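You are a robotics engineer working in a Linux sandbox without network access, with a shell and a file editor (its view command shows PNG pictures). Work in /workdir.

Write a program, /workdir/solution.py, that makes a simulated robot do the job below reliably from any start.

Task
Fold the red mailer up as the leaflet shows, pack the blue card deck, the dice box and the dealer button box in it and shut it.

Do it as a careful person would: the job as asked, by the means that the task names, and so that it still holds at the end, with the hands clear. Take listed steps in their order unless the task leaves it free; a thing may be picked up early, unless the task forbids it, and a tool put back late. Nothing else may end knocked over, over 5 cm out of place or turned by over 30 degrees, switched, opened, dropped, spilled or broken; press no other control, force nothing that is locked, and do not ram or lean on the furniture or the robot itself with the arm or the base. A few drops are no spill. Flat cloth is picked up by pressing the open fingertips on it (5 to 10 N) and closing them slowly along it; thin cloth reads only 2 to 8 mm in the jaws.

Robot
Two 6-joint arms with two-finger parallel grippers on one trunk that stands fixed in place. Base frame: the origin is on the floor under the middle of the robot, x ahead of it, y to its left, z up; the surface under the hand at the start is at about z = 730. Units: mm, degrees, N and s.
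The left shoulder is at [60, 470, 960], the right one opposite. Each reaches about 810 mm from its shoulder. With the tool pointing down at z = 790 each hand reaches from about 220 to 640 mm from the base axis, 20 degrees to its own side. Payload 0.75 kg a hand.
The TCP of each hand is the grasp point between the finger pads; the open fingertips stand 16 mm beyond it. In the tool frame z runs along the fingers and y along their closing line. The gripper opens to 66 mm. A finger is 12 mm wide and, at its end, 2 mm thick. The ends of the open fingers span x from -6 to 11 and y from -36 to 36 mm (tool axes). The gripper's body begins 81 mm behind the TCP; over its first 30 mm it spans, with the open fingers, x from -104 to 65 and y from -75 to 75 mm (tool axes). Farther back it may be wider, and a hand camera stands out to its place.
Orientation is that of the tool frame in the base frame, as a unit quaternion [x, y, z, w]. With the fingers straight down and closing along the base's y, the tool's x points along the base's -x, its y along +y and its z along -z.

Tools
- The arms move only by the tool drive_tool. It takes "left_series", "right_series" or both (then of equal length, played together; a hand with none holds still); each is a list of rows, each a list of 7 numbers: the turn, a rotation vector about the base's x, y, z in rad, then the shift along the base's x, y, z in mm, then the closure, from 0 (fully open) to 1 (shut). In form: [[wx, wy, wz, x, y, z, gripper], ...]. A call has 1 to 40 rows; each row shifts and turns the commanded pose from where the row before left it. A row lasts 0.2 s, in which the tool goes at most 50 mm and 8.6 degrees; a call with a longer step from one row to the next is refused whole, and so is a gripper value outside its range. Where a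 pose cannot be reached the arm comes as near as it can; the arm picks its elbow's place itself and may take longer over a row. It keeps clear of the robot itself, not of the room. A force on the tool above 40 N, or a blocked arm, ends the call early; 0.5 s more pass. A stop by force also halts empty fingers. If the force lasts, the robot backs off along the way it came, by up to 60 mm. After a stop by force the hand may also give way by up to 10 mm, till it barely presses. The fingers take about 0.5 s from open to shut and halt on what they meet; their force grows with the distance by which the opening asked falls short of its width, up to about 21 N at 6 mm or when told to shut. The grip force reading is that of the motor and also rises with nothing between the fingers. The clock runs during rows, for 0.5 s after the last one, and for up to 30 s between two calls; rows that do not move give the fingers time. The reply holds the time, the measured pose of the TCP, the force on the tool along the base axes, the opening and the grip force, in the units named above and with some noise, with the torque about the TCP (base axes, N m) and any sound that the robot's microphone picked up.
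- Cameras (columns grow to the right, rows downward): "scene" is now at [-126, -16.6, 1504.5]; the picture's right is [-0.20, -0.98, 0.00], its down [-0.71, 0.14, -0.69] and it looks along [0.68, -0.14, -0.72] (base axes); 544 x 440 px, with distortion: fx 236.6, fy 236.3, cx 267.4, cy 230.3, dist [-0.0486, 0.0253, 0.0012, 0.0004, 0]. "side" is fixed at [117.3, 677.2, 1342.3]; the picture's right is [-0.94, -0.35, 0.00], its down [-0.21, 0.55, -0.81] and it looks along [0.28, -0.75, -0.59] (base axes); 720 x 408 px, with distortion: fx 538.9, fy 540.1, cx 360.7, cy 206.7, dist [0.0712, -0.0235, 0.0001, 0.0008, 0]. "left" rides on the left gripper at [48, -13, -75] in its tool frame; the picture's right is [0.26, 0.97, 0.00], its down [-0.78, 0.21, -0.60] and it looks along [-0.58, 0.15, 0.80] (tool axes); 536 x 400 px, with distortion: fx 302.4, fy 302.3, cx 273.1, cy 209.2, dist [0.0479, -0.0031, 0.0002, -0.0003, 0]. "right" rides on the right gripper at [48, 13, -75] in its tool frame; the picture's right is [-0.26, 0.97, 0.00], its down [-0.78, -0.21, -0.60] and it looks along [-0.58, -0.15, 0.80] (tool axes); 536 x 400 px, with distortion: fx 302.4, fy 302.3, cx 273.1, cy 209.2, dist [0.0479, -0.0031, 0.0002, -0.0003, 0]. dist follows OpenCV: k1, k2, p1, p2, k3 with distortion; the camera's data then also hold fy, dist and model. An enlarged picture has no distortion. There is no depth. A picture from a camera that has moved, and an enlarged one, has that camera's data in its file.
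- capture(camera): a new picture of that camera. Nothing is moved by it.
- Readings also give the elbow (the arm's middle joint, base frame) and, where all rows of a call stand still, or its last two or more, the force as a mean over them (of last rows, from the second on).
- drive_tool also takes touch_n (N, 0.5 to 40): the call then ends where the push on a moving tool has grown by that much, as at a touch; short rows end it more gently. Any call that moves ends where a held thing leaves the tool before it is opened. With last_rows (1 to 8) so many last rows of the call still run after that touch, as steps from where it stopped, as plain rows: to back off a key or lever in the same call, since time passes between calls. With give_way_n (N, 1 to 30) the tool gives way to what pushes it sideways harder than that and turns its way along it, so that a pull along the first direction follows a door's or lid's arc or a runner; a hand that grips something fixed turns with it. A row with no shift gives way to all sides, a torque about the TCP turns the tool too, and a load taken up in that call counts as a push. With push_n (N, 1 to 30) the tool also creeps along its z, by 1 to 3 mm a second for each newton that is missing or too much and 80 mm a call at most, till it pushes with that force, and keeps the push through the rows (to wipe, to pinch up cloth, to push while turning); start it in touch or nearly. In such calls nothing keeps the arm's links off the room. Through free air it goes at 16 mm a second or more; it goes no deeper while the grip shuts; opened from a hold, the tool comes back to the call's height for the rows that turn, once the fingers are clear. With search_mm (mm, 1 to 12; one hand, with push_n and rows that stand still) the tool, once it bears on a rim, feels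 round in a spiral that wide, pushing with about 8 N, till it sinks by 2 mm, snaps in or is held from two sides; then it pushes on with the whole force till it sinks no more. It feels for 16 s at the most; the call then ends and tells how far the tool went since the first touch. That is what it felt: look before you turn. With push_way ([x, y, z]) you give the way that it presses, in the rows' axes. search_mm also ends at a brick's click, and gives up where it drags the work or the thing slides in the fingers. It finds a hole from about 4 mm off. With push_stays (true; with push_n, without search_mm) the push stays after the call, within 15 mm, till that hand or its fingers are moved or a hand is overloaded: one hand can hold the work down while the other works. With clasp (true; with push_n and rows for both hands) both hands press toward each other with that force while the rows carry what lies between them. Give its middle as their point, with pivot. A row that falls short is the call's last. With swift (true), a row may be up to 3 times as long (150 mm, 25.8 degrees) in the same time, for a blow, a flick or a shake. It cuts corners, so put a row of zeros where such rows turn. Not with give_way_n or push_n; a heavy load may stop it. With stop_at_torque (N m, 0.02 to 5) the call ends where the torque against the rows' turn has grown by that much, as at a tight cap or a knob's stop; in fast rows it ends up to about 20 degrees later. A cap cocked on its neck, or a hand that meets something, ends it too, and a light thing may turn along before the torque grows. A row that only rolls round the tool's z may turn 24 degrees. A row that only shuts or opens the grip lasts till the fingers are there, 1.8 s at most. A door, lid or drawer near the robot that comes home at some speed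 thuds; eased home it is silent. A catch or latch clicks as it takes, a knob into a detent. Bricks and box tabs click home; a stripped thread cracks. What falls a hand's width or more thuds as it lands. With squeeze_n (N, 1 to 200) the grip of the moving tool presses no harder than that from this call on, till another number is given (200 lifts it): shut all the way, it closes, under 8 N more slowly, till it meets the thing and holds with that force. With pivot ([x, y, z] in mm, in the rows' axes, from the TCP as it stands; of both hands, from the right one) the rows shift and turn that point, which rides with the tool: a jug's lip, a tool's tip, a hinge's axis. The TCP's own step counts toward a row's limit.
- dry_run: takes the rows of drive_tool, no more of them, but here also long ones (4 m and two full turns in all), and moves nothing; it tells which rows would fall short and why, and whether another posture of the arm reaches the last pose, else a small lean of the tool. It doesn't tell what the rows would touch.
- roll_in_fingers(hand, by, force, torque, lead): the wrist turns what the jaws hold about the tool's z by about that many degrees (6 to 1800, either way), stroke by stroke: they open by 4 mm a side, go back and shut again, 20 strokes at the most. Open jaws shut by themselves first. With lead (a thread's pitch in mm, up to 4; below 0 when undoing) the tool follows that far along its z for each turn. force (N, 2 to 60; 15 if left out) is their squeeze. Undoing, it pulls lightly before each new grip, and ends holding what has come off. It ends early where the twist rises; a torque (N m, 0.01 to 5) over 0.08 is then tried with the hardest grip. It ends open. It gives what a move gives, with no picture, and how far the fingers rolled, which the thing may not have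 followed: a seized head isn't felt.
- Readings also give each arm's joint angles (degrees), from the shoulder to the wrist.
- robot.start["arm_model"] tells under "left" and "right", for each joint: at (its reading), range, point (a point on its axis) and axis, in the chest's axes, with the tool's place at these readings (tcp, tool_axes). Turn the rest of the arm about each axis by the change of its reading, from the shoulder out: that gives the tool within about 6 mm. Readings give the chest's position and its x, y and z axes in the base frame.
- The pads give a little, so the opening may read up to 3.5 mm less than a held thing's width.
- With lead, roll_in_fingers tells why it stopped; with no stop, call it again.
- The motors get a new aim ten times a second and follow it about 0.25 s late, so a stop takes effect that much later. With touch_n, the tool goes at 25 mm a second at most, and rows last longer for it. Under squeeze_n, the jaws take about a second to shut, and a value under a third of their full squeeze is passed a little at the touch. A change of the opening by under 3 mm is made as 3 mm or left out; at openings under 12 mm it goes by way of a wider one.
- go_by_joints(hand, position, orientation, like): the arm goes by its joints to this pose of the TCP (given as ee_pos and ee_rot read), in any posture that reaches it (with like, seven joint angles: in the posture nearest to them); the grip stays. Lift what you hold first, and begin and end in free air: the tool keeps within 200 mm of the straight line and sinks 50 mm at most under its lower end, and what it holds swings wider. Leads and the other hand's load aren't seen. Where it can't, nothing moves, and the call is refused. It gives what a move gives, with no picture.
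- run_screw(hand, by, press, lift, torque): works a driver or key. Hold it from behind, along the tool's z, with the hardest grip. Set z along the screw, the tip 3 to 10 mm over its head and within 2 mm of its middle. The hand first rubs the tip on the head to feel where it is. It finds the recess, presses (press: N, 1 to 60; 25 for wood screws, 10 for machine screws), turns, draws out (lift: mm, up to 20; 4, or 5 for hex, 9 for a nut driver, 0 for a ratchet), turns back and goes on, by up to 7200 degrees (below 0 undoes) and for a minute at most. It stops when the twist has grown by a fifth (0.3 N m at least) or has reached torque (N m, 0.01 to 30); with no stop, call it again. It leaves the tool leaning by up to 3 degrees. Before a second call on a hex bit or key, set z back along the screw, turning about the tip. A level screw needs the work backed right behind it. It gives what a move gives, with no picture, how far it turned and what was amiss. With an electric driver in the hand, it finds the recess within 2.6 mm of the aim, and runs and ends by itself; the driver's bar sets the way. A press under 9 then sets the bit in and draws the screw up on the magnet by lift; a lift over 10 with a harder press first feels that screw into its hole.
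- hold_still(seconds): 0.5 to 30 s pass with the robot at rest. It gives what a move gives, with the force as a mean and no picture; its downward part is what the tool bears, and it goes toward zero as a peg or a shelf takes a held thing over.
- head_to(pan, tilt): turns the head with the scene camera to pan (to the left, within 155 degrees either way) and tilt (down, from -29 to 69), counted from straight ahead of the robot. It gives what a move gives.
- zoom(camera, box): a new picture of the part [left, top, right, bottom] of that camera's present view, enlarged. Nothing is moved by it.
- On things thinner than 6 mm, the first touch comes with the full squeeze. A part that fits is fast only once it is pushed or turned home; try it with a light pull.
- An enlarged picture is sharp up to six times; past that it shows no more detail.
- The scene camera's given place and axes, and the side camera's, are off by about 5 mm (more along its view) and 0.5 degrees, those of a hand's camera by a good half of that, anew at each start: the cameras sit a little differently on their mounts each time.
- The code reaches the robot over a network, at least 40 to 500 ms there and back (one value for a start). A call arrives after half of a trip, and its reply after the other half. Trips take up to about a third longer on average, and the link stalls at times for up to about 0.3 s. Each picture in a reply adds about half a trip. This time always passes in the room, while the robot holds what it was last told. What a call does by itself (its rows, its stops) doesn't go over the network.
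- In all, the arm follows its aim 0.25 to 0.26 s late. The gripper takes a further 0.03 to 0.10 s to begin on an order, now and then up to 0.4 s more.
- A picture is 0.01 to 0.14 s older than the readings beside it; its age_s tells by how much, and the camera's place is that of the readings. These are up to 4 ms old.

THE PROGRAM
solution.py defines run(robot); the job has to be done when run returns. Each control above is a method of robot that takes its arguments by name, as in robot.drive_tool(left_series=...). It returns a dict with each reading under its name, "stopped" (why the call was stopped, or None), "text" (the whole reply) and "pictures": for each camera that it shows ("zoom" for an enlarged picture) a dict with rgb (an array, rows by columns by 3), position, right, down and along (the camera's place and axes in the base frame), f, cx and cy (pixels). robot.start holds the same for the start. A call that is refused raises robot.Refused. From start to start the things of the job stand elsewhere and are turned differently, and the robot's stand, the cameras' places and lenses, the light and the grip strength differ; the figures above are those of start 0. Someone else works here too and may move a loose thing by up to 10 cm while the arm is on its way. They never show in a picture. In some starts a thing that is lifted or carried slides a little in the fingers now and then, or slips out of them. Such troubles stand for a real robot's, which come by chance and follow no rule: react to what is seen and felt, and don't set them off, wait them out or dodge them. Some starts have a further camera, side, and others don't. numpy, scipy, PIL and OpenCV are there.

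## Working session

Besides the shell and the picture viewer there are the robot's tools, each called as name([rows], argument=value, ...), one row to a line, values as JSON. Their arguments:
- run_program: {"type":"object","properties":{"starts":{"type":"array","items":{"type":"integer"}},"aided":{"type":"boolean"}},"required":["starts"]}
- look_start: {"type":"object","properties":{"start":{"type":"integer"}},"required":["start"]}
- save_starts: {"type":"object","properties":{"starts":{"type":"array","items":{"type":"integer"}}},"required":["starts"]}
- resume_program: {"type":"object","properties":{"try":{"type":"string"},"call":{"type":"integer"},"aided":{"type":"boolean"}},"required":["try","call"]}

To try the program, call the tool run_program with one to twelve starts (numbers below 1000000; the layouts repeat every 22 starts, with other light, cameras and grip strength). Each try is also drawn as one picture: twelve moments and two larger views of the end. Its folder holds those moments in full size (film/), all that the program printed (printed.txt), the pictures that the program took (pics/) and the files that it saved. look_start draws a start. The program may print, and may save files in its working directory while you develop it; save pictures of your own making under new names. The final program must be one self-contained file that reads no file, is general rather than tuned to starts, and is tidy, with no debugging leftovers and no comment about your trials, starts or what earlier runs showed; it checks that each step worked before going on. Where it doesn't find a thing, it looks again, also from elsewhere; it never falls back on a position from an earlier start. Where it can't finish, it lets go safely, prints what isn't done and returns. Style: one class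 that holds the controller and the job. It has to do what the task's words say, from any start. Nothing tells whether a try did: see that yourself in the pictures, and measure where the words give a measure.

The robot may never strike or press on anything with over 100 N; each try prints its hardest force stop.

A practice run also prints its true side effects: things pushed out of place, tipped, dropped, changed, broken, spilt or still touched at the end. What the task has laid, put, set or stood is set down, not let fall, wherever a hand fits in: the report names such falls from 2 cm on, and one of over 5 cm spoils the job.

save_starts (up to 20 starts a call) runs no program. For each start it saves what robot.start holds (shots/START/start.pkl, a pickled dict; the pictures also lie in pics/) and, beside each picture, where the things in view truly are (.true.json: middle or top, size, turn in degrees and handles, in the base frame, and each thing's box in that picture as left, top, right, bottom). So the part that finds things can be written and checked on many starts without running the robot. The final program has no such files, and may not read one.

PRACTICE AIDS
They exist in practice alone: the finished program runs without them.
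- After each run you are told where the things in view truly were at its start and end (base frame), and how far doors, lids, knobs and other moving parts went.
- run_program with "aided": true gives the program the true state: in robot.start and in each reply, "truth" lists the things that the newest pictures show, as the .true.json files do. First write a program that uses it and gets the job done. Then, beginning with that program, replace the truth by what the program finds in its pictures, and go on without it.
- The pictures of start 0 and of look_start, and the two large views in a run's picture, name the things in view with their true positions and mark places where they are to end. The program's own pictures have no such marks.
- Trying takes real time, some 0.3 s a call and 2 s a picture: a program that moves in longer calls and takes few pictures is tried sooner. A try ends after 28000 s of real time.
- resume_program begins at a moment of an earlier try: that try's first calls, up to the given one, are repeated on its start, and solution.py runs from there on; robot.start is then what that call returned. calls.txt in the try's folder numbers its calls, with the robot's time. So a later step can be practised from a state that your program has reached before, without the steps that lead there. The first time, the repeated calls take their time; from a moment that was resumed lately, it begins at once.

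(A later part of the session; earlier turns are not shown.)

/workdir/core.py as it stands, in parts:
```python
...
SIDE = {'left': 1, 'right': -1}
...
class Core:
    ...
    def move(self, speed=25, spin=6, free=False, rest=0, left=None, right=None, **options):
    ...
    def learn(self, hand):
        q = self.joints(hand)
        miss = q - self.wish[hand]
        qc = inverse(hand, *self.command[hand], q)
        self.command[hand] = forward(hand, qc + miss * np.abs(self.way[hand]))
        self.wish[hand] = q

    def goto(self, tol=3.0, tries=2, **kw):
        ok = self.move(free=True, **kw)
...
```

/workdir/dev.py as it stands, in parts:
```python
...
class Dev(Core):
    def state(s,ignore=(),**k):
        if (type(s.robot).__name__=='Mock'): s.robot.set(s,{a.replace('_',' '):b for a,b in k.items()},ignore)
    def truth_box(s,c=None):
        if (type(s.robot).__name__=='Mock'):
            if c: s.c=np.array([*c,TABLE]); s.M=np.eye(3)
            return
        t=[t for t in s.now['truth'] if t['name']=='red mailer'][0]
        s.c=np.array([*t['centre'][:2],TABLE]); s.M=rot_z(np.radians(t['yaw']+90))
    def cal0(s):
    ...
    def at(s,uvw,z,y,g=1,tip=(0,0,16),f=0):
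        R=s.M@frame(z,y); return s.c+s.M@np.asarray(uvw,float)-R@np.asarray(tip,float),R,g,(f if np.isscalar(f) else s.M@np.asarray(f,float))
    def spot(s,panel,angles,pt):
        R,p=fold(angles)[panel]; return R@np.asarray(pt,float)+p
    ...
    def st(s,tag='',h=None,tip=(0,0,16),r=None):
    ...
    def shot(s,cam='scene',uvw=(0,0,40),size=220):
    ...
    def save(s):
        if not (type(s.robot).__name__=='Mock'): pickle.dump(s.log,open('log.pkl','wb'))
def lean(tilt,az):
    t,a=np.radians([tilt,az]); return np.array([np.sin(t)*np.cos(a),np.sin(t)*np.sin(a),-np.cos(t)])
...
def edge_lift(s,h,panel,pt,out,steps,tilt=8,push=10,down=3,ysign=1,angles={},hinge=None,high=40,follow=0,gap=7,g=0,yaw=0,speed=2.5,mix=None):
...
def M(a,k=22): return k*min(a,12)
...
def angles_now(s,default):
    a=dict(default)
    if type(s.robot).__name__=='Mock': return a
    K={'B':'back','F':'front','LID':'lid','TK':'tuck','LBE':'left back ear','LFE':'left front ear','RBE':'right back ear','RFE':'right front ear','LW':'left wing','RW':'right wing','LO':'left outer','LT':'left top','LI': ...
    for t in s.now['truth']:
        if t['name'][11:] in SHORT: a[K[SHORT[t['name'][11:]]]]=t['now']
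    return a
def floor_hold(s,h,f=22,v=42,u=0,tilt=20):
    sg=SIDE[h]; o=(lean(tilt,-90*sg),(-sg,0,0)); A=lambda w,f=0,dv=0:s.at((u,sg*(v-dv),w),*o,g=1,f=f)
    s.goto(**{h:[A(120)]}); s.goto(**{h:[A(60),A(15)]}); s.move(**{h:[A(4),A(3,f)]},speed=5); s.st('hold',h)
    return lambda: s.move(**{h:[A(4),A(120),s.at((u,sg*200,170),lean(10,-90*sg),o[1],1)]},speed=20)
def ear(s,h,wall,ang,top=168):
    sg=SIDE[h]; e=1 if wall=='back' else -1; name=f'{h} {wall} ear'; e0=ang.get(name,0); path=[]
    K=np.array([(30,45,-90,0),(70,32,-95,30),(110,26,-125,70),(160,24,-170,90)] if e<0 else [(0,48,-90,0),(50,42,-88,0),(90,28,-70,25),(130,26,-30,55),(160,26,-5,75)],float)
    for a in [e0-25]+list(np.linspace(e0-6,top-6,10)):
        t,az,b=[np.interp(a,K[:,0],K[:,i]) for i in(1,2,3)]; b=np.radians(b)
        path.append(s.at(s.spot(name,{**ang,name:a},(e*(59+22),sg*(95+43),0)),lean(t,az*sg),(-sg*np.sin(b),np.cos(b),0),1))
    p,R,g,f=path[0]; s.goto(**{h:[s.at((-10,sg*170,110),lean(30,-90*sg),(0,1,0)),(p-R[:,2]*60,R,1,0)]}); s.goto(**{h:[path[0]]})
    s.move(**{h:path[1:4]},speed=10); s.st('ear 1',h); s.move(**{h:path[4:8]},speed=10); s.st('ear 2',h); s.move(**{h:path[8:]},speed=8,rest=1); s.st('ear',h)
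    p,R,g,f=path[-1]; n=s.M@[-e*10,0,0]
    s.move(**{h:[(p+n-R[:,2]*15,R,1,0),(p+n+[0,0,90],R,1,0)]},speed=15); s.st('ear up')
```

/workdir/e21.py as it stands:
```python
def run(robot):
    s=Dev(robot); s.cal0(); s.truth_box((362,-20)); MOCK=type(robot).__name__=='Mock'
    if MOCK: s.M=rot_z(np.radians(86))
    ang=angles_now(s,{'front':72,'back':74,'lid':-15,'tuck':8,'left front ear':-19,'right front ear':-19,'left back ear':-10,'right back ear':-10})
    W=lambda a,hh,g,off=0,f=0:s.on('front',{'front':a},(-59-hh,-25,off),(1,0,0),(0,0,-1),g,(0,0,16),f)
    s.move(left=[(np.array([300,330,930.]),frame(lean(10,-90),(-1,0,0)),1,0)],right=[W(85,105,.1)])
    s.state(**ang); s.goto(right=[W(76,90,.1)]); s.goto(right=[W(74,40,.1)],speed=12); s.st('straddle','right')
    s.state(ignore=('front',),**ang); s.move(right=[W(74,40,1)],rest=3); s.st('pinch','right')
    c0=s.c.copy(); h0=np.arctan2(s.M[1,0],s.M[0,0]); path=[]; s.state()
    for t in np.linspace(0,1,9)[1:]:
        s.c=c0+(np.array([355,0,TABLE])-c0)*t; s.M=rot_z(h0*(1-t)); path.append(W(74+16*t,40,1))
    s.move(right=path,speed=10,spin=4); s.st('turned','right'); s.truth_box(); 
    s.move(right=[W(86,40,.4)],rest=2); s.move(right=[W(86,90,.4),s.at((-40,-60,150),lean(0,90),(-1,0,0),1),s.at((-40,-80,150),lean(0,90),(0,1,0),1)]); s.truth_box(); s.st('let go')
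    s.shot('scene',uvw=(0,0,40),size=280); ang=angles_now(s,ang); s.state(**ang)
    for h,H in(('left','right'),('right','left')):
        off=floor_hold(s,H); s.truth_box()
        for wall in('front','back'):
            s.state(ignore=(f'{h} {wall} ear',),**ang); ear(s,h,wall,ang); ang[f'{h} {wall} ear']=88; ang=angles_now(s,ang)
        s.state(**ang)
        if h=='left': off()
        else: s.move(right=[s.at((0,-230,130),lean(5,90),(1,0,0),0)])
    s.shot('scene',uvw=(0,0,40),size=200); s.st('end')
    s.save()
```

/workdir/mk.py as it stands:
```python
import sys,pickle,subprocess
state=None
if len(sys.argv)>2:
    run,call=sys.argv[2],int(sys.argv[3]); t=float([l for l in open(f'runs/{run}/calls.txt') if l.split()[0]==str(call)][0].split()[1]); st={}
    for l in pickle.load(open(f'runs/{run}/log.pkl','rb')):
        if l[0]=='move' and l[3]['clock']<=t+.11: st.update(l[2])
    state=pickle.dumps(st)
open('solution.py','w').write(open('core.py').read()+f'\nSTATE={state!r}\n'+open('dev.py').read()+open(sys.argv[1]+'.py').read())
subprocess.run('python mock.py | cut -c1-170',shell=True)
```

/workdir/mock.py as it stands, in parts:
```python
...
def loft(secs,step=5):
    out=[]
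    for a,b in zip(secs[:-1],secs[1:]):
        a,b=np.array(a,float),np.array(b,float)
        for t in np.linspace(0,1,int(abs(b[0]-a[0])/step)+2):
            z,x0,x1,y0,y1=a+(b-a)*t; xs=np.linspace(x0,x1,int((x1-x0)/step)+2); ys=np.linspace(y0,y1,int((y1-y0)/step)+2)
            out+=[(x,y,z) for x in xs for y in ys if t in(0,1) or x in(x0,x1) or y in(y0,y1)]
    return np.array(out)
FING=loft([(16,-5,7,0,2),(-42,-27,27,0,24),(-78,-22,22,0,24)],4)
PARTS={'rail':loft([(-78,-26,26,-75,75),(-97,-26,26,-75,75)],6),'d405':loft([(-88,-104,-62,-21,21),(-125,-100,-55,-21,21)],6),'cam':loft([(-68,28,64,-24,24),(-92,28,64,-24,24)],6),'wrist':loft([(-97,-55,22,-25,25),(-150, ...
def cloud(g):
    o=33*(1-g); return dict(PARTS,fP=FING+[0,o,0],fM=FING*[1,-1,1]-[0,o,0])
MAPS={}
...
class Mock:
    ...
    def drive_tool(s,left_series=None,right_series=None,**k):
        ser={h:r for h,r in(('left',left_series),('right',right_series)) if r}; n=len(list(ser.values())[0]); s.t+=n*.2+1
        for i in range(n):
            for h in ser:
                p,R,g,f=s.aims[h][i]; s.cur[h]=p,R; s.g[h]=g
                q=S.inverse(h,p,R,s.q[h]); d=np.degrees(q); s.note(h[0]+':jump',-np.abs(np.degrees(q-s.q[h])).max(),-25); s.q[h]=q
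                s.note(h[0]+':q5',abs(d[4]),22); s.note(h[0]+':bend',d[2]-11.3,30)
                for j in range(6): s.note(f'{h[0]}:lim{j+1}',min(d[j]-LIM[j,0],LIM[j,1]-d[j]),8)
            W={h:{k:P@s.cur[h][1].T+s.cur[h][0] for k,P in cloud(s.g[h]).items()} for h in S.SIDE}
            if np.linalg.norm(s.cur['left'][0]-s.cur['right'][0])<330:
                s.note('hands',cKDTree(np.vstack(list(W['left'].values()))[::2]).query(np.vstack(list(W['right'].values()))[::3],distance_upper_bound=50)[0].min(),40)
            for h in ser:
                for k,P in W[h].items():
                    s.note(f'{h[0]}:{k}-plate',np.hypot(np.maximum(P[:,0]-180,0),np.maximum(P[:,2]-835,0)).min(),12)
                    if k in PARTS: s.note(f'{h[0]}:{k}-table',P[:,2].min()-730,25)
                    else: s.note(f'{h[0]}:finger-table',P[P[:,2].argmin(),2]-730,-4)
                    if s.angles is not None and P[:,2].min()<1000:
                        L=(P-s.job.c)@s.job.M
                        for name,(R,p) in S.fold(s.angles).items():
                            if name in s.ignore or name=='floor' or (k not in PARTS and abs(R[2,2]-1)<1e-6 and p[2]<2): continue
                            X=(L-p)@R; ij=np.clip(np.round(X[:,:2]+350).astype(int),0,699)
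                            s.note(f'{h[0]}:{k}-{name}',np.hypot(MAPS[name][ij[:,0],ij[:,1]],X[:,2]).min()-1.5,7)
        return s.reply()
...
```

```bash
cd /workdir && python - <<'EOF'
d=open('dev.py').read()
d=d.replace("(90,28,-70,25),(130,26,-30,55),(160,26,-5,75)","(90,24,-85,25),(120,17,-40,55),(160,25,0,75)")
open('dev.py','w').write(d)
e=open('e21.py').read()
e=e.replace("off=floor_hold(s,H);","off=floor_hold(s,H,v=140,tilt=10);").replace("s.at((-40,-60,150),lean(0,90),(-1,0,0),1),s.at((-40,-80,150),lean(0,90),(0,1,0),1)","s.at((-40,-80,150),lean(0,90),(-1,0,0),1),s.at((-40,-140,150),lean(0,90),(0,1,0),1)")
open('e21.py','w').write(e)
EOF
python mk.py e21 026_start0 90 | cut -c1-10,62-
```

```text
straddle  
pinch     
turned    
let go    
hold      
ear 1     
ear 2     
ear       
ear up    
ear 1     il-table=23 l:rail-left wing=4
ear 2     
ear       
ear up    
hold      
ear 1     
ear 2     
ear       
ear up    
ear 1     il-table=23 r:rail-right wing=4
ear 2     
ear       
ear up    
end       
```

resume_program(try="026_start0", call=90, aided=true)

```text
start 0: the program ran to its end; ended at 332 s after 50 calls; force stops 0; side effects: mo box left side is still touched; picture: runs/028_start0/film.png
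truly, at the start (base frame, mm): red mailer middle [312.0, -46.0, 731.0], turned -83.0 degrees; blue card deck middle [551.0, 270.0, 739.0], turned -101.0 degrees; red mailer inside top [316.0, -45.0, 733.0], turned -83.0 degrees; dice box middle [527.0, -207.0, 739.0], turned 27.0 degrees; dealer button box middle [532.0, -305.0, 738.0], turned 78.0 degrees; red mailer left back ear middle [388.0, 86.0, 731.0], turned to 0.0 degrees (shut 90.0, open 0.0); red mailer left outer wall middle [295.0, 86.0, 731.0], turned to -0.0 degrees (shut 90.0, open 0.0); red mailer left wall top middle [291.0, 123.0, 731.0], turned to 0.0 degrees (shut 90.0, open 0.0); red mailer left inner wall middle [286.0, 159.0, 731.0], turned to 0.0 degrees (shut 90.0, open 0.0); red mailer back wall middle [404.0, -34.0, 731.0], turned to -0.0 degrees (shut 90.0, open 0.0); red mailer left front ear middle [206.0, 63.0, 731.0], turned to -0.0 degrees (shut 90.0, open 0.0); red mailer left lid wing middle [481.0, 89.0, 731.0], turned to 0.0 degrees (shut 90.0, open 0.0); red mailer right inner wall middle [338.0, -251.0, 731.0], turned to 0.0 degrees (shut 90.0, open 0.0); red mailer right wall top middle [333.0, -214.0, 731.0], turned to 0.0 degrees (shut 90.0, open 0.0); red mailer right back ear middle [418.0, -154.0, 731.0], turned to 0.0 degrees (shut 90.0, open 0.0); red mailer right outer wall middle [329.0, -177.0, 731.0], turned to -0.0 degrees (shut 90.0, open 0.0)
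truly, at the end (base frame, mm): red mailer middle [375.0, 6.0, 731.0], turned -84.0 degrees; blue card deck middle [553.0, 286.0, 739.0], turned -120.0 degrees; red mailer inside top [379.0, 6.0, 733.0], turned -84.0 degrees; dice box middle [582.0, -193.0, 739.0], turned 9.0 degrees; dealer button box middle [532.0, -305.0, 738.0], turned 78.0 degrees; red mailer left outer wall middle [360.0, 138.0, 731.0], turned to -0.1 degrees (shut 90.0, open 0.0); red mailer left wall top middle [356.0, 175.0, 731.0], turned to 0.8 degrees (shut 90.0, open 0.0); red mailer left front ear middle [319.0, 98.0, 771.0], turned to 84.4 degrees (shut 90.0, open 0.0); red mailer left inner wall middle [353.0, 211.0, 732.0], turned to -0.0 degrees (shut 90.0, open 0.0); red mailer left back ear middle [415.0, 110.0, 773.0], turned to 81.6 degrees (shut 90.0, open 0.0); red mailer right inner wall middle [397.0, -199.0, 732.0], turned to -0.1 degrees (shut 90.0, open 0.0); red mailer front wall middle [304.0, -2.0, 763.0], turned to 69.3 degrees (shut 90.0, open 0.0); red mailer left lid wing middle [492.0, 132.0, 834.0], turned to 0.1 degrees (shut 90.0, open 0.0); red mailer back wall middle [449.0, 14.0, 762.0], turned to 62.3 degrees (shut 90.0, open 0.0); red mailer right wall top middle [393.0, -163.0, 732.0], turned to 0.6 degrees (shut 90.0, open 0.0); red mailer right front ear middle [339.0, -92.0, 771.0], turned to 91.6 degrees (shut 90.0, open 0.0)
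truly, parts that move: red mailer left back ear turns from 90 (shut) to 0 (open) degrees: 0 at the start, -9.9 to 156.8 on the way, 81.6 at the end; red mailer left outer wall turns from 90 (shut) to 0 (open) degrees: -0 at the start, -0.1 to 0.1 on the way, -0.1 at the end; red mailer left wall top turns from 90 (shut) to 0 (open) degrees: 0 at the start, -0.1 to 0.8 on the way, 0.8 at the end; red mailer left inner wall turns from 90 (shut) to 0 (open) degrees: 0 at the start, 0 to 0 on the way, -0 at the end; red mailer back wall turns from 90 (shut) to 0 (open) degrees: -0 at the start, -0 to 75.2 on the way, 62.3 at the end; red mailer left front ear turns from 90 (shut) to 0 (open) degrees: -0 at the start, -23.6 to 161.3 on the way, 84.4 at the end; red mailer left lid wing turns from 90 (shut) to 0 (open) degrees: 0 at the start, 0 to 0.1 on the way, 0.1 at the end; red mailer right inner wall turns from 90 (shut) to 0 (open) degrees: 0 at the start, -0.1 to 0 on the way, -0.1 at the end
76.9 LBE=-9.9 LFE=161.3 LT=-0.1 RBE=-9.9 RFE=-21.5 RO=-0.1 RT=0.8 RW=0.1 
ear up     t=253 box [357.0, 3.0, 731.0] 1 tilt 0  B=71.5 F=75.7 LFE=84.6 LID=-14.7 LW=0.1 RBE=-9.9 RFE=-21.5 RO=-0.1 RT=0.8 RW=0.1 
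ear 1      t=265 box [357.0, 3.0, 733.0] 1 tilt 1 l:[ 49.5 134.4  26.1] F[ 8.1 -2.1 -8.2] w0  LBE=32.9 LFE=84.6 LO=0.1 LT=-0.1 LW=0.1 RBE=-9.9 RFE=-21.4 RO=1.1 RT=0.9 RW=0.1 
ear 2      t=268 box [357.0, 3.0, 731.0] 1 tilt 0 l:[24.  85.6 34.9] F[-6.2  7.9  2.2] w0  B=73.4 F=79.5 LBE=110.5 LFE=84.6 LO=0.1 LT=-0.1 LW=0.1 RBE=-9.9 RFE=-21.4 RO=-0.1 RT=0.9 
ear        t=271 box [357.0, 3.0, 731.0] 1 tilt 0 l:[48.8 51.9 26.4] F[-4.9  9.7  5.1] w0  B=62.2 F=79.5 LBE=156.8 LFE=84.6 LID=-15.0 LO=0.1 LW=0.1 RBE=-9.5 RFE=-21.4 RO=-0.1 RT=0.9 
ear up     t=273 box [357.0, 3.0, 731.0] 1 tilt 0  B=62.1 F=79.5 LBE=81.9 LFE=84.6 LID=-15.0 LW=0.1 RBE=-9.5 RFE=-21.4 RO=-0.1 RT=0.9 
hold       t=285 box [357.0, 3.0, 731.0] 1 tilt 0 l:[ -0.2 138.7   1. ] F[-2.2  1.8 26.2] w0  B=62.1 F=79.5 LBE=81.9 LFE=84.6 LO=-0.1 LT=0.6 LW=0.1 RFE=-21.4 RT=0.9 RW=0.1 
ear 1      t=299 box [375.0, 6.0, 731.0] 6 tilt 0 r:[ -43.3 -147.8   22.7] F[ -8.2 -11.5   6. ] w0  F=90.8 LBE=81.6 LFE=84.5 LO=-0.1 LT=0.8 LW=0.1 RBE=-8.8 RFE=-9.3 RI=-0.1 RT=0.7 
ear 2      t=303 box [375.0, 6.0, 732.0] 6 tilt 0 r:[-11.9 -93.8  32.2] F[-6.  -6.7  4.1] w0  B=62.3 F=76.6 LBE=81.6 LFE=84.5 LT=0.8 RBE=-8.8 RFE=114.5 RI=-0.1 RT=0.7 
ear        t=306 box [375.0, 6.0, 731.0] 6 tilt 0 r:[-39.2 -57.   29.3] F[-6.6 -9.5  3.2] w0  B=62.3 F=66.5 LBE=81.6 LFE=84.5 LO=-0.1 LT=0.8 LW=0.1 RBE=-8.8 RFE=172.0 RT=0.7 
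ear up     t=308 box [375.0, 6.0, 731.0] 6 tilt 0  B=62.3 F=69.3 LBE=81.6 LFE=84.4 LO=-0.1 LT=0.8 LW=0.1 RBE=-8.8 RFE=91.7 RT=0.7 
ear 1      t=320 box [375.0, 6.0, 731.0] 6 tilt 0 r:[  54.4 -136.    26.3] F[ 6.3  2.8 -8.2] w0  F=69.3 LBE=81.6 LFE=84.4 LO=-0.1 LT=0.8 RBE=-8.8 RFE=91.6 RI=-0.1 RT=0.6 RW=0.1 
ear 2      t=323 box [375.0, 6.0, 731.0] 6 tilt 0 r:[ 30.9 -86.5  40.4] F[-5.7 -5.9  2.3] w0  B=62.3 F=69.3 LBE=81.6 LFE=84.4 LO=-0.1 LT=0.8 RBE=-8.8 RFE=91.6 RI=-0.1 RT=0.6 
ear        t=326 box [375.0, 6.0, 731.0] 6 tilt 0 r:[ 56.3 -56.   29.2] F[-4.  -8.   2.4] w0  B=62.3 F=69.3 LBE=81.6 LFE=84.4 LO=-0.1 LT=0.8 RBE=-8.8 RFE=91.6 RT=0.6 RW=0.1 
ear up     t=328 box [375.0, 6.0, 731.0] 6 tilt 0  B=62.3 F=69.3 LBE=81.6 LFE=84.4 LID=-15.0 LO=-0.1 LT=0.8 RBE=-8.8 RFE=91.6 RW=0.1 
end        t=331 box [375.0, 6.0, 731.0] 6 tilt 0  B=62.3 F=69.3 LBE=81.6 LFE=84.4 LO=-0.1 LT=0.8 LW=0.1 RFE=91.6 RI=-0.1 RT=0.6
```

```bash
cd /workdir
python - <<'EOF'
m=open('mock.py').read()
m=m.replace("'cam':loft([(-68,28,64,-24,24),(-92,28,64,-24,24)],6),","")
m=m.replace("def cloud(g):\n    o=33*(1-g); return dict(PARTS,","CAM=loft([(-72,44,65,4,26),(-95,44,65,4,26)],6); PARTS['cam']=CAM\ndef cloud(g,h):\n    o=33*(1-g); return dict(PARTS,cam=CAM*[1,-S.SIDE[h],1],").replace("cloud(s.g[h])","cloud(s.g[h],h)")
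open('mock.py','w').write(m)
d=open('dev.py').read()
d=d.replace("(160,24,-170,90)","(160,27,-152,90)").replace("(160,25,0,75)","(160,25,-25,75)").replace("v=42,u=0,tilt=20","v=42,u=0,tilt=25")
open('dev.py','w').write(d)
EOF
grep -n "" runs/028_start0/calls.txt | awk '$2>272 && $2<287' ; cat > e22.py <<'EOF'
def run(robot):
    s=Dev(robot); s.cal0(); s.truth_box((357,3)); MOCK=type(robot).__name__=='Mock'
    ang=angles_now(s,{'front':79,'back':62,'lid':-15,'tuck':8,'left front ear':85,'right front ear':-21,'left back ear':82,'right back ear':-10})
    h,H='right','left'; sg=-1
    if MOCK: s.move(left=[s.at((0,60,120),lean(25,-90),(-1,0,0))],right=[s.at((0,-200,170),lean(10,90),(1,0,0))]); s.st('pre')
    s.state(**ang); off=floor_hold(s,H,f=24); s.truth_box()
    for wall in('front','back'):
        s.state(ignore=(f'{h} {wall} ear',),**ang); ear(s,h,wall,ang); ang[f'{h} {wall} ear']=88; ang=angles_now(s,ang); s.truth_box()
    s.state(ignore=('front',),**ang)
    F=lambda u,w:s.at((u,-50,w),lean(8,90),(0,1,0),1)
    s.move(right=[F(-20,120),F(-105,100),F(-105,45),F(-80,45)]); s.move(right=[F(-64,45)],speed=6); s.st('front in',h)
    s.move(right=[F(-80,55),F(-80,110),s.at((0,-215,130),lean(5,90),(0,1,0),0)]); s.st('front'); ang['front']=86; s.state(**ang)
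    s.move(right=[s.at((0,-225,130),lean(5,90),(0,-1,0),0)],spin=8); s.truth_box(); s.st('turned')
    edge_lift(s,h,'right inner',(0,-240),(0,-1),(15,28,40),tilt=5,push=12,down=8,follow=.55,ysign=-1,mix=lambda a:{'right top':a/2,'right inner':a/2})
    s.shot('scene',uvw=(0,-80,40),size=200); s.st('end')
    s.save()
EOF
python mk.py e22 | cut -c1-10,62-
```

```text
117:117 273.3 s drive_tool
118:118 277.1 s drive_tool
119:119 279.3 s drive_tool
120:120 280.6 s drive_tool
121:121 282.5 s drive_tool
122:122 284.9 s drive_tool
pre       
hold      eft front ear=0 l:rail-left back ear=4 l:fM-left back ear=6
ear 1     
ear 2     
ear       29
ear up    32
ear 1     l-table=17
ear 2     
ear       =26
ear up    =30
front in  
front     
turned    
in        
lift15    
lift28    
lift40    
rel       
end       
```

```bash
cd /workdir && sed -i 's/v=42,u=0,tilt=25/v=34,u=0,tilt=24/' dev.py && python mk.py e22 028_start0 119 | cut -c1-10,58- | grep =
```

```text
hold      rail-left back ear=5 l:rail-left front ear=6
ear       nds=20
ear up    nds=23
ear 1     :rail-table=17
ear       ands=18
ear up    ands=21
```

resume_program(try="028_start0", call=118, aided=true)

```text
start 0: the program ran to its end; ended at 371 s after 41 calls; force stops 0; side effects: mo box is still touched; picture: runs/029_start0/film.png
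truly, at the start (base frame, mm): red mailer middle [312.0, -46.0, 731.0], turned -83.0 degrees; blue card deck middle [551.0, 270.0, 739.0], turned -101.0 degrees; red mailer inside top [316.0, -45.0, 733.0], turned -83.0 degrees; dice box middle [527.0, -207.0, 739.0], turned 27.0 degrees; dealer button box middle [532.0, -305.0, 738.0], turned 78.0 degrees; red mailer left back ear middle [388.0, 86.0, 731.0], turned to 0.0 degrees (shut 90.0, open 0.0); red mailer left outer wall middle [295.0, 86.0, 731.0], turned to -0.0 degrees (shut 90.0, open 0.0); red mailer left wall top middle [291.0, 123.0, 731.0], turned to 0.0 degrees (shut 90.0, open 0.0); red mailer left inner wall middle [286.0, 159.0, 731.0], turned to 0.0 degrees (shut 90.0, open 0.0); red mailer back wall middle [404.0, -34.0, 731.0], turned to -0.0 degrees (shut 90.0, open 0.0); red mailer left front ear middle [206.0, 63.0, 731.0], turned to -0.0 degrees (shut 90.0, open 0.0); red mailer left lid wing middle [481.0, 89.0, 731.0], turned to 0.0 degrees (shut 90.0, open 0.0); red mailer right inner wall middle [338.0, -251.0, 731.0], turned to 0.0 degrees (shut 90.0, open 0.0); red mailer right wall top middle [333.0, -214.0, 731.0], turned to 0.0 degrees (shut 90.0, open 0.0); red mailer right back ear middle [418.0, -154.0, 731.0], turned to 0.0 degrees (shut 90.0, open 0.0); red mailer right outer wall middle [329.0, -177.0, 731.0], turned to -0.0 degrees (shut 90.0, open 0.0)
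truly, at the end (base frame, mm): red mailer middle [367.0, 8.0, 731.0], turned -85.0 degrees; blue card deck middle [553.0, 286.0, 739.0], turned -120.0 degrees; red mailer inside top [371.0, 8.0, 733.0], turned -85.0 degrees; dice box middle [582.0, -193.0, 739.0], turned 9.0 degrees; dealer button box middle [532.0, -305.0, 738.0], turned 78.0 degrees; red mailer right inner wall middle [386.0, -198.0, 736.0], turned to 6.7 degrees (shut 90.0, open 0.0); red mailer right wall top middle [382.0, -161.0, 732.0], turned to -0.6 degrees (shut 90.0, open 0.0); red mailer left front ear middle [316.0, 101.0, 770.0], turned to 84.3 degrees (shut 90.0, open 0.0); red mailer front wall middle [299.0, 2.0, 764.0], turned to 74.0 degrees (shut 90.0, open 0.0); red mailer left back ear middle [410.0, 111.0, 773.0], turned to 81.6 degrees (shut 90.0, open 0.0); red mailer back wall middle [442.0, 15.0, 762.0], turned to 61.4 degrees (shut 90.0, open 0.0); red mailer left outer wall middle [355.0, 140.0, 732.0], turned to 0.1 degrees (shut 90.0, open 0.0); red mailer right outer wall middle [379.0, -124.0, 732.0], turned to 0.3 degrees (shut 90.0, open 0.0); red mailer right back ear middle [436.0, -101.0, 769.0], turned to 42.0 degrees (shut 90.0, open 0.0); red mailer right front ear middle [333.0, -92.0, 770.0], turned to 86.2 degrees (shut 90.0, open 0.0); red mailer left wall top middle [352.0, 177.0, 732.0], turned to -0.1 degrees (shut 90.0, open 0.0)
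truly, parts that move: red mailer left back ear turns from 90 (shut) to 0 (open) degrees: 0 at the start, -9.9 to 156.8 on the way, 81.6 at the end; red mailer left outer wall turns from 90 (shut) to 0 (open) degrees: -0 at the start, -0 to 0.2 on the way, 0.1 at the end; red mailer left wall top turns from 90 (shut) to 0 (open) degrees: 0 at the start, -0.1 to 0 on the way, -0.1 at the end; red mailer left inner wall turns from 90 (shut) to 0 (open) degrees: 0 at the start, 0 to 0 on the way, 0 at the end; red mailer back wall turns from 90 (shut) to 0 (open) degrees: -0 at the start, -0 to 82.5 on the way, 61.4 at the end; red mailer left front ear turns from 90 (shut) to 0 (open) degrees: -0 at the start, -23.6 to 161.3 on the way, 84.3 at the end; red mailer left lid wing turns from 90 (shut) to 0 (open) degrees: 0 at the start, 0 to 0.1 on the way, 0.1 at the end; red mailer right inner wall turns from 90 (shut) to 0 (open) degrees: 0 at the start, 0 to 24 on the way, 6.7 at the end
309 box [367.0, 8.0, 731.0] 5 tilt 0 r:[-36.9 -54.   28.2] F[-6.7 -9.6  2.4] w0  B=62.9 F=76.1 LBE=81.6 LFE=84.4 LID=-15.0 LO=0.1 LT=-0.1 LW=0.1 RBE=-9.2 RT=0.7 
ear up     t=311 box [367.0, 8.0, 731.0] 5 tilt 0  B=62.9 F=72.4 LBE=81.6 LFE=84.4 LID=-15.0 LO=0.1 LT=-0.1 LW=0.1 RBE=-9.2 RT=0.7 RW=0.1 
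ear 1      t=326 box [367.0, 8.0, 731.0] 5 tilt 0 r:[  23.2 -107.9   18.3] F[ 7.   1.  -6.6] w0  B=66.3 F=72.4 LBE=81.6 LFE=84.4 LID=-14.9 LO=0.1 LT=-0.1 RBE=74.5 RT=0.7 RW=0.1 
ear 2      t=329 box [367.0, 8.0, 731.0] 5 tilt 0 r:[  0.5 -51.9  31. ] F[-1.2 -2.3 -0.3] w0  B=61.4 F=72.2 LBE=81.6 LFE=84.4 LID=-14.9 LO=0.1 LT=-0.1 RBE=42.0 RT=0.7 RW=0.1 
ear        t=332 box [367.0, 8.0, 731.0] 5 tilt 0 r:[ 27.5 -20.3  19.4] F[-4.8 -6.1  4.6] w0  B=61.4 F=72.2 LBE=81.6 LFE=84.4 LID=-14.9 LO=0.1 LT=-0.1 LW=0.1 RBE=42.0 RT=0.7 RW=0.1 
ear up     t=334 box [367.0, 8.0, 731.0] 5 tilt 0  B=61.4 F=72.2 LBE=81.6 LFE=84.4 LID=-14.9 LO=0.1 LT=-0.1 LW=0.1 RBE=42.0 RW=0.1 TK=8.3 
front in   t=342 box [367.0, 8.0, 731.0] 5 tilt 0 r:[-96.  -18.6  37.4] F[-6.9 -7.1  2.7] w0  B=61.4 F=73.8 LBE=81.6 LFE=84.4 LID=-15.0 LO=0.1 LT=-0.1 LW=0.1 RBE=42.0 RT=0.7 
front      t=345 box [367.0, 8.0, 731.0] 5 tilt 0  B=61.4 F=74.0 LBE=81.6 LFE=84.4 LID=-15.0 LO=0.1 LT=-0.1 LW=0.1 RBE=42.0 RT=0.7 
turned     t=351 box [367.0, 8.0, 731.0] 5 tilt 0  B=61.4 F=74.0 LBE=81.6 LFE=84.4 LID=-15.0 LO=0.1 LT=-0.1 LW=0.1 RBE=42.0 RT=0.6 
in         t=362 box [367.0, 8.0, 731.0] 5 tilt 0 r:[  -1.  -239.6   -0.7] F[ -5.6 -11.8   8.5] w66  B=61.4 F=74.0 LBE=81.6 LFE=84.3 LID=-15.0 LO=0.1 LT=-0.1 LW=0.1 RBE=42.0 RT=0.6 
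lift15     t=364 box [367.0, 8.0, 731.0] 5 tilt 0 r:[  -0.8 -237.9   17.4] F[ -7.8 -14.8   4.3] w66  B=61.4 F=74.0 LBE=81.6 LFE=84.3 LID=-15.0 LO=0.1 LT=-0.1 LW=0.1 RBE=42.0 RI=8.0 RT=7.9 
lift28     t=366 box [367.0, 8.0, 731.0] 5 tilt 0 r:[  -1.  -232.2   31.6] F[ -8.7 -15.4   5.2] w66  B=61.4 F=74.0 LBE=81.6 LFE=84.3 LID=-15.0 LO=0.1 LT=-0.1 RBE=42.0 RI=14.3 RT=13.9 RW=0.1 
lift40     t=368 box [367.0, 8.0, 731.0] 5 tilt 0 r:[  -0.8 -226.    41.6] F[-10.  -15.8   6.6] w66  B=61.4 F=74.0 LBE=81.6 LFE=84.3 LID=-15.0 LO=0.1 LT=-0.1 RBE=42.0 RI=24.0 RT=14.7 RW=0.1 
rel        t=370 box [367.0, 8.0, 731.0] 5 tilt 0 r:[   2.1 -247.2   49.9] F[ 8.   7.6 -3.5] w66  B=61.4 F=74.0 LBE=81.6 LFE=84.3 LID=-15.0 LO=0.1 LT=-0.1 RBE=42.0 RI=6.7 RO=0.3 RT=-0.6 RW=0.1 
end        t=370 box [367.0, 8.0, 731.0] 5 tilt 0  B=61.4 F=74.0 LBE=81.6 LFE=84.3 LO=0.1 LT=-0.1 RBE=42.0 RFE=86.2 RI=6.7 RO=0.3 RT=-0.6
```

```bash
cd /workdir && head -5 runs/029_start0/printed.txt | cut -c1-200; python - <<'EOF'
import pickle,numpy as np
np.set_printoptions(precision=0,suppress=True,linewidth=200)
for l in pickle.load(open('runs/029_start0/log.pkl','rb'))[:22]:
    if l[0]=='move':
        r=l[3]; m=[t for t in r['truth'] if t['name']=='red mailer']
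        h=[k[:-7] for k in l[1]][0]
        print(round(r['clock']),h,np.array(r[h+'_ee_pos']),l[2][h][0][0],np.array(r[h+'_joint angles'])[[0,1,3,4,5,6]],m and (m[0]['centre'],m[0]['yaw']+90))
EOF
```

```text
hold       t=289 box [357.0, 3.0, 731.0] 1 tilt 0 l:[-0.9 36.5  1.8] F[-1.3  3.9 20. ] w0  B=62.1 F=79.5 LBE=81.9 LFE=84.6 LID=-15.0 LO=0.1 LT=-0.1 LW=0.1 RBE=-9.5 RO=0.2 RW=0.1 
ear 1      t=303 box [367.0, 8.0, 731.0] 5 tilt 0 r:[ -40.4 -136.8   24.6] F[-6.2 -3.3  3.8] w0  B=62.9 F=92.0 LBE=81.6 LFE=84.4 LID=-15.0 LO=0.1 LT=-0.1 LW=0.1 RBE=-9.2 RO=0.1 RT=0.7 
ear 2      t=306 box [367.0, 8.0, 731.0] 5 tilt 0 r:[ -7.  -89.1  31.3] F[-6.5 -7.2  3.9] w0  B=62.9 F=81.8 LBE=81.6 LFE=84.4 LID=-15.0 LO=0.1 LT=-0.1 RBE=-9.2 RT=0.7 RW=0.1 
ear        t=309 box [367.0, 8.0, 731.0] 5 tilt 0 r:[-36.9 -54.   28.2] F[-6.7 -9.6  2.4] w0  B=62.9 F=76.1 LBE=81.6 LFE=84.4 LID=-15.0 LO=0.1 LT=-0.1 LW=0.1 RBE=-9.2 RT=0.7 
ear up     t=311 box [367.0, 8.0, 731.0] 5 tilt 0  B=62.9 F=72.4 LBE=81.6 LFE=84.4 LID=-15.0 LO=0.1 LT=-0.1 LW=0.1 RBE=-9.2 RT=0.7 RW=0.1 
279 left [394. -53. 869.] [356.  44. 865.] [ 63.  44.  63. -23.  50. 150.] ([357.0, 3.0, 732.0], 1.0)
280 left [362.  35. 864.] [356.  44. 865.] [ 56.  28.  91.  -1.  39. 140.] ([357.0, 3.0, 732.0], 1.0)
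282 left [356.  64. 851.] [356.  44. 865.] [ 48.  28.  94.  20.  44. 126.] ([357.0, 3.0, 732.0], 1.0)
284 left [346.  37. 757.] [356.  44. 760.] [ 47.  44.  88.  39.  44. 114.] ([357.0, 3.0, 732.0], 1.0)
285 left [378.  20. 775.] [356.  44. 760.] [ 49.  42.  88.  30.  32. 114.] ([357.0, 3.0, 732.0], 1.0)
286 left [356.  42. 760.] [356.  44. 760.] [ 50.  40.  93.  28.  31. 116.] ([357.0, 3.0, 732.0], 1.0)
289 left [353.  43. 747.] [356.  44. 748.] [ 50.  42.  93.  29.  31. 115.] ([357.0, 3.0, 731.0], 1.0)
295 right [ 276. -180.  804.] [ 267. -177.  801.] [ 34.  19. 141. 106.  38. -62.] ([357.0, 3.0, 731.0], 1.0)
297 right [ 278. -172.  807.] [ 267. -177.  801.] [ 35.  20. 140. 105.  38. -59.] ([357.0, 3.0, 731.0], 1.0)
298 right [ 276. -139.  763.] [ 266. -135.  759.] [ 41.  30. 134. 116.  37. -67.] ([363.0, 7.0, 731.0], 3.0)
299 right [ 268. -125.  762.] [ 266. -135.  759.] [ 43.  31. 133. 117.  37. -68.] ([366.0, 8.0, 731.0], 4.0)
301 right [ 282. -131.  769.] [ 266. -135.  759.] [ 42.  30. 133. 118.  38. -68.] ([367.0, 8.0, 731.0], 5.0)
303 right [ 330. -144.  772.] [ 308. -146.  766.] [ 34.  31. 127. 106.  37. -59.] ([367.0, 8.0, 731.0], 5.0)
306 right [358. -93. 780.] [341. -92. 775.] [41. 38. 95. 39. 47. 78.] ([367.0, 8.0, 731.0], 5.0)
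309 right [330. -56. 777.] [314. -55. 770.] [ 46.  48.  74.  29.  69. 124.] ([367.0, 8.0, 731.0], 5.0)
311 right [336. -55. 863.] [324. -55. 860.] [ 46.  41.  70.  27.  81. 129.] ([367.0, 8.0, 731.0], 5.0)
318 right [ 491. -170.  803.] [ 473. -170.  791.] [ 18.  42.  92.  68.  53. -28.] ([367.0, 8.0, 731.0], 5.0)
320 right [ 480. -171.  798.] [ 473. -170.  791.] [ 18.  43.  93.  68.  54. -31.] ([367.0, 8.0, 731.0], 5.0)
321 right [ 487. -137.  759.] [ 470. -126.  751.] [ 22.  50.  88.  71.  50. -31.] ([367.0, 8.0, 731.0], 5.0)
322 right [ 488. -136.  758.] [ 470. -126.  751.] [ 22.  50.  88.  72.  50. -31.] ([367.0, 8.0, 731.0], 5.0)
324 right [ 488. -136.  758.] [ 470. -126.  751.] [ 22.  50.  88.  72.  50. -31.] ([367.0, 8.0, 731.0], 5.0)
326 right [ 409. -108.  766.] [ 433. -132.  770.] [ 30.  43.  99.  73.  46. -33.] ([367.0, 8.0, 731.0], 5.0)
```

```bash
cd /workdir
python - <<'EOF'
c=open('core.py').read()
c=c.replace("        miss = q - self.wish[hand]\n","        miss = np.clip(q - self.wish[hand], -0.02, 0.02)\n").replace("        self.wish[hand] = q\n\n    def goto","        self.wish[hand] = self.wish[hand] + miss\n\n    def goto")
open('core.py','w').write(c)
d=open('dev.py').read()
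i=d.index("def ear(s,h,wall"); d=d[:i]+'''def ear(s,h,wall,ang,top=168):
    sg=SIDE[h]; e=1 if wall=='back' else -1; name=f'{h} {wall} ear'; e0=ang.get(name,0); path=[]
    K=np.array([(-25,20,-90,0),(10,42,-90,0),(35,42,-90,0),(70,32,-95,30),(110,26,-125,70),(160,27,-152,90)] if e<0 else [(0,46,-90,0),(50,42,-88,0),(90,24,-85,25),(120,17,-40,55),(160,25,-25,75)],float)
    for a in np.linspace(e0-6,top-6,10):
        t,az,b=[np.interp(a,K[:,0],K[:,i]) for i in(1,2,3)]; b=np.radians(b); w=ang[wall]; w=np.interp(a,[e0,30,90,160],[w,max(w,78),max(w,78),70])
        path.append(s.at(s.spot(name,{**ang,wall:w,name:a},(e*(59+22),sg*(95+43),0)),lean(t,az*sg),(-sg*np.sin(b),np.cos(b),0),1))
    R=path[0][1]; c=s.spot(name,ang,(e*109,sg*151,0)); p=s.c+s.M@[c[0]+e*28,sg*138,24]-R[:,2]*16
    s.goto(**{h:[s.at((-10,sg*190,110),lean(25,-90*sg),(0,1,0)),(p-R[:,2]*60,R,1,0)]}); s.goto(**{h:[(p,R,1,0)]},tol=5); s.st('behind',h)
    s.move(**{h:path[:4]},speed=10); s.st('ear 1',h); s.move(**{h:path[4:]},speed=9,rest=1); s.st('ear',h)
    p,R,g,f=path[-1]; n=s.M@[-e*10,0,0]
    s.move(**{h:[(p+n-R[:,2]*15,R,1,0),(p+n+[0,0,90],R,1,0)]},speed=15); s.st('ear up')
def roll(s,h,u=-5):
    sg=SIDE[h]
    def T(v,w,tilt,g=0,finger=1,f=0): # finger=+1 outer/lower, -1 inner/upper
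        return s.at((u,sg*v,w),lean(tilt,-90*sg),(0,-1,0),g,(0,-sg*finger*33*(1-g),16),f)
    def on(o,k,r):
        p=s.spot(h+' inner',{h+' outer':o,h+' top':k/2,h+' inner':k/2},(0,sg*(173+r),-2.5)); return sg*p[1],p[2]
    tip=lambda finger,g=0:(0,-sg*finger*33*(1-g),16)
    s.move(**{h:[T(262,60,10),T(257,40,50)]}); s.goto(**{h:[T(252,9,52)]}); s.move(**{h:[T(218,7,52)]},speed=6); s.st('under',h,tip(1))
    s.move(**{h:[T(*on(o,12,45),t) for o,t in((5,55),(20,58),(40,58),(60,58),(75,58),(88,58))]},speed=12); s.st('up',h,tip(1))
    for k,t in((30,55),(60,48),(90,40)):
        s.move(**{h:[T(*on(92,k,45),t)]},speed=8); s.st(f'knee{k}',h,tip(1))
    P=on(92,95,45)
    s.move(**{h:[T(*P,40-g*15,g) for g in np.linspace(0,1,9)[1:]]},rest=1); s.st('shut',h,tip(1,1))
    s.move(**{h:[T(*P,25*g,g,-1) for g in np.linspace(1,.05,9)[1:]]},rest=1); s.st('open',h,tip(-1,.05))
    s.shot('scene',uvw=(0,sg*60,40),size=170)
    for k in(115,135,155):
        v,w=on(90,k,45); g=1-(103-v)/66; s.move(**{h:[T(v,w,0,g,-1)]},speed=5); s.st(f'knee{k}',h,tip(-1,g))
    s.move(**{h:[T(90,25,0,.75,-1),T(94.5,24,0,1,-1)]},speed=4,rest=3); s.st('pinch',h)
    s.move(**{h:[T(94.5,23,0,1,-1,12)]},speed=4,rest=3); s.st('press',h)
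    s.shot('scene',uvw=(0,sg*60,40),size=170)
'''
open('dev.py','w').write(d)
e=open('e22.py').read()
e=e.replace("(15,28,40)","(25,48)").replace("    s.shot('scene',uvw=(0,-80,40),size=200); s.st('end')","    s.state(ignore=('right back ear','right front ear'),**ang); roll(s,h)")
open('e22.py','w').write(e)
EOF
python mk.py e22 028_start0 119 | cut -c1-10,56- | grep =
```

```text
hold      l:rail-left back ear=5 l:rail-left front ear=6
behind    r:q5=17 r:cam-plate=3
ear 1      r:q5=18 r:cam-plate=5 r:jump=-26
ear       hands=20 r:fM-front=6
ear up    hands=23
ear        r:fM-right front ear=5 hands=17
ear up     hands=21
knee60     hands=34
knee90     hands=8 r:lim6=-5
shut       r:lim6=-2 hands=9
open      hands=38
knee115   hands=29
knee135   hands=25
knee155   hands=26
pinch     hands=28
press     hands=31
```

resume_program(try="028_start0", call=119, aided=true)

```text
start 0: the program ran to its end; ended at 420 s after 47 calls; force stops 0; side effects: mo box is still touched; mo box right front ear is still touched; mo box right inner is still touched; picture: runs/030_start0/film.png
truly, at the start (base frame, mm): red mailer middle [312.0, -46.0, 731.0], turned -83.0 degrees; blue card deck middle [551.0, 270.0, 739.0], turned -101.0 degrees; red mailer inside top [316.0, -45.0, 733.0], turned -83.0 degrees; dice box middle [527.0, -207.0, 739.0], turned 27.0 degrees; dealer button box middle [532.0, -305.0, 738.0], turned 78.0 degrees; red mailer left back ear middle [388.0, 86.0, 731.0], turned to 0.0 degrees (shut 90.0, open 0.0); red mailer left outer wall middle [295.0, 86.0, 731.0], turned to -0.0 degrees (shut 90.0, open 0.0); red mailer left wall top middle [291.0, 123.0, 731.0], turned to 0.0 degrees (shut 90.0, open 0.0); red mailer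 left inner wall middle [286.0, 159.0, 731.0], turned to 0.0 degrees (shut 90.0, open 0.0); red mailer back wall middle [404.0, -34.0, 731.0], turned to -0.0 degrees (shut 90.0, open 0.0); red mailer left front ear middle [206.0, 63.0, 731.0], turned to -0.0 degrees (shut 90.0, open 0.0); red mailer left lid wing middle [481.0, 89.0, 731.0], turned to 0.0 degrees (shut 90.0, open 0.0); red mailer right inner wall middle [338.0, -251.0, 731.0], turned to 0.0 degrees (shut 90.0, open 0.0); red mailer right wall top middle [333.0, -214.0, 731.0], turned to 0.0 degrees (shut 90.0, open 0.0); red mailer right back ear middle [418.0, -154.0, 731.0], turned to 0.0 degrees (shut 90.0, open 0.0); red mailer right outer wall middle [329.0, -177.0, 731.0], turned to -0.0 degrees (shut 90.0, open 0.0)
truly, at the end (base frame, mm): red mailer middle [359.0, 2.0, 731.0], turned -89.0 degrees; blue card deck middle [553.0, 286.0, 739.0], turned -120.0 degrees; red mailer inside top [363.0, 2.0, 733.0], turned -89.0 degrees; dealer button box middle [532.0, -305.0, 738.0], turned 78.0 degrees; red mailer right front ear middle [330.0, -93.0, 763.0], turned to 90.8 degrees (shut 90.0, open 0.0); red mailer right outer wall middle [362.0, -124.0, 751.0], turned to 35.2 degrees (shut 90.0, open 0.0); red mailer right back ear middle [413.0, -95.0, 773.0], turned to 84.1 degrees (shut 90.0, open 0.0); red mailer right wall top middle [362.0, -154.0, 773.0], turned to 16.2 degrees (shut 90.0, open 0.0); red mailer left front ear middle [325.0, 99.0, 763.0], turned to 84.4 degrees (shut 90.0, open 0.0); red mailer front wall middle [301.0, 1.0, 765.0], turned to 92.3 degrees (shut 90.0, open 0.0); red mailer left back ear middle [409.0, 102.0, 773.0], turned to 81.7 degrees (shut 90.0,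 open 0.0); red mailer right inner wall middle [362.0, -162.0, 809.0], turned to 28.0 degrees (shut 90.0, open 0.0); red mailer back wall middle [435.0, 4.0, 761.0], turned to 60.6 degrees (shut 90.0, open 0.0); red mailer left outer wall middle [356.0, 134.0, 732.0], turned to 0.3 degrees (shut 90.0, open 0.0); red mailer left wall top middle [355.0, 172.0, 732.0], turned to -0.1 degrees (shut 90.0, open 0.0); red mailer right lid wing middle [494.0, -108.0, 832.0], turned to 0.1 degrees (shut 90.0, open 0.0)
truly, parts that move: red mailer left back ear turns from 90 (shut) to 0 (open) degrees: 0 at the start, 0 to 81.9 on the way, 81.7 at the end; red mailer left outer wall turns from 90 (shut) to 0 (open) degrees: -0 at the start, -0 to 0.6 on the way, 0.3 at the end; red mailer left wall top turns from 90 (shut) to 0 (open) degrees: 0 at the start, -0.1 to 0 on the way, -0.1 at the end; red mailer left inner wall turns from 90 (shut) to 0 (open) degrees: 0 at the start, 0 to 0 on the way, -0 at the end; red mailer back wall turns from 90 (shut) to 0 (open) degrees: -0 at the start, -0 to 73.1 on the way, 60.6 at the end; red mailer left front ear turns from 90 (shut) to 0 (open) degrees: -0 at the start, -0 to 84.6 on the way, 84.4 at the end; red mailer left lid wing turns from 90 (shut) to 0 (open) degrees: 0 at the start, 0 to 0.1 on the way, 0.1 at the end; red mailer right inner wall turns from 90 (shut) to 0 (open) degrees: 0 at the start, 0 to 47 on the way, 28 at the end
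  -246.5   57.8] F[ 6.5  7.2 -4.6] w66  B=60.6 F=88.2 LBE=81.8 LFE=84.5 LO=0.1 LT=-0.1 RBE=84.1 RFE=88.2 RI=13.7 RO=0.1 RT=-0.6 
under      t=379 box [358.0, 2.0, 731.0] 1 tilt 0 r:[  -4.2 -218.     7. ] F[-4.6 -3.3  4. ] w66  B=60.6 F=88.2 LBE=81.8 LFE=84.5 LO=0.1 LT=-0.1 RBE=84.1 RFE=88.1 RI=14.8 RO=1.1 RT=0.9 
up         t=384 box [358.0, 2.0, 731.0] 1 tilt 0 r:[ -4.8 -95.9 123.6] F[-6.3 -5.5  2.2] w66  B=60.6 F=88.2 LBE=81.8 LFE=84.5 LO=0.1 LT=-0.1 RBE=84.1 RFE=88.3 RI=26.6 RO=77.2 RT=8.3 
knee30     t=386 box [358.0, 2.0, 731.0] 1 tilt 0 r:[ -4.  -70.9 118.4] F[-6.3 -6.8  3.8] w65  B=60.6 F=88.2 LBE=81.8 LFE=84.5 LO=0.1 LT=-0.1 RBE=90.1 RFE=89.7 RI=26.3 RO=90.1 RT=8.0 
knee60     t=388 box [358.0, 2.0, 731.0] 1 tilt 0 r:[ -3.4 -54.4 101.3] F[-6.7 -7.5  3.2] w66  B=60.6 F=88.2 LBE=81.8 LFE=84.5 LO=0.1 LT=-0.1 RBE=91.8 RFE=90.1 RI=38.9 RO=90.4 RT=21.6 
  !! ['right hand out of reach, approached as far as the arm can: row 4 (row 4: joint 6 at its end (1 is at the shoulder); short by 7.0 mm and 2.0 degrees)']
knee90     t=389 box [358.0, 2.0, 731.0] 1 tilt 0 r:[ -3.6 -46.6  84.1] F[-2.6 -3.5  4.6] w65  B=60.6 F=88.2 LBE=81.8 LFE=84.5 LO=0.1 LT=-0.1 RBE=93.2 RFE=90.1 RI=47.0 RO=90.4 RT=34.5 
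shut       t=407 box [359.0, 2.0, 731.0] 1 tilt 0 r:[ -6.  -44.2  66.1] F[-5.5 -7.3  2. ] w0  B=60.6 F=88.0 LBE=81.7 LFE=84.5 LO=0.6 LT=-0.1 RBE=84.1 RFE=88.2 RI=27.1 RO=44.3 RT=15.8 
open       t=410 box [359.0, 2.0, 731.0] 1 tilt 0 r:[ -7.1 -44.3  65.1] F[-7.4 -9.7  1.5] w62  B=60.6 F=88.0 LBE=81.7 LFE=84.5 LO=0.6 LT=-0.1 RBE=84.1 RFE=88.2 RI=27.1 RO=44.3 RT=15.8 
knee115    t=412 box [359.0, 2.0, 731.0] 1 tilt 0 r:[ -6.5 -49.3  50.8] F[-5.4 -7.3  2.9] w53  B=60.6 F=88.0 LBE=81.7 LFE=84.5 LO=0.5 LT=-0.1 RBE=84.1 RFE=88.2 RI=27.1 RO=44.3 RT=15.8 
knee135    t=414 box [359.0, 2.0, 731.0] 1 tilt 0 r:[ -8.2 -58.5  34.5] F[-4.  -3.8  1.9] w45  B=60.6 F=88.0 LBE=81.7 LFE=84.5 LO=0.5 LT=-0.1 RBE=84.1 RFE=88.2 RI=27.1 RO=44.3 RT=15.8 
knee155    t=415 box [359.0, 2.0, 731.0] 1 tilt 0 r:[ -6.4 -68.5  25.6] F[0.7 1.3 4.8] w33  B=60.6 F=88.0 LBE=81.7 LFE=84.5 LO=0.5 LT=-0.1 RBE=84.1 RFE=88.2 RI=34.3 RO=36.2 RT=18.6 
pinch      t=418 box [359.0, 2.0, 731.0] 1 tilt 0 r:[ -6.2 -95.4  18.1] F[-5.7 -9.1  4.4] w2  B=60.6 F=88.0 LBE=81.7 LFE=84.5 LO=0.5 LT=-0.1 RBE=84.1 RFE=90.9 RI=35.4 RO=30.0 RT=19.2 
press      t=420 box [359.0, 2.0, 731.0] 1 tilt 0 r:[ -4.6 -95.3  14.3] F[-3.  -6.2 10. ] w2  B=60.6 F=92.3 LBE=81.7 LFE=84.4 LO=0.3 LT=-0.1 RBE=84.1 RFE=90.8 RI=28.0 RO=35.2 RT=16.3
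```

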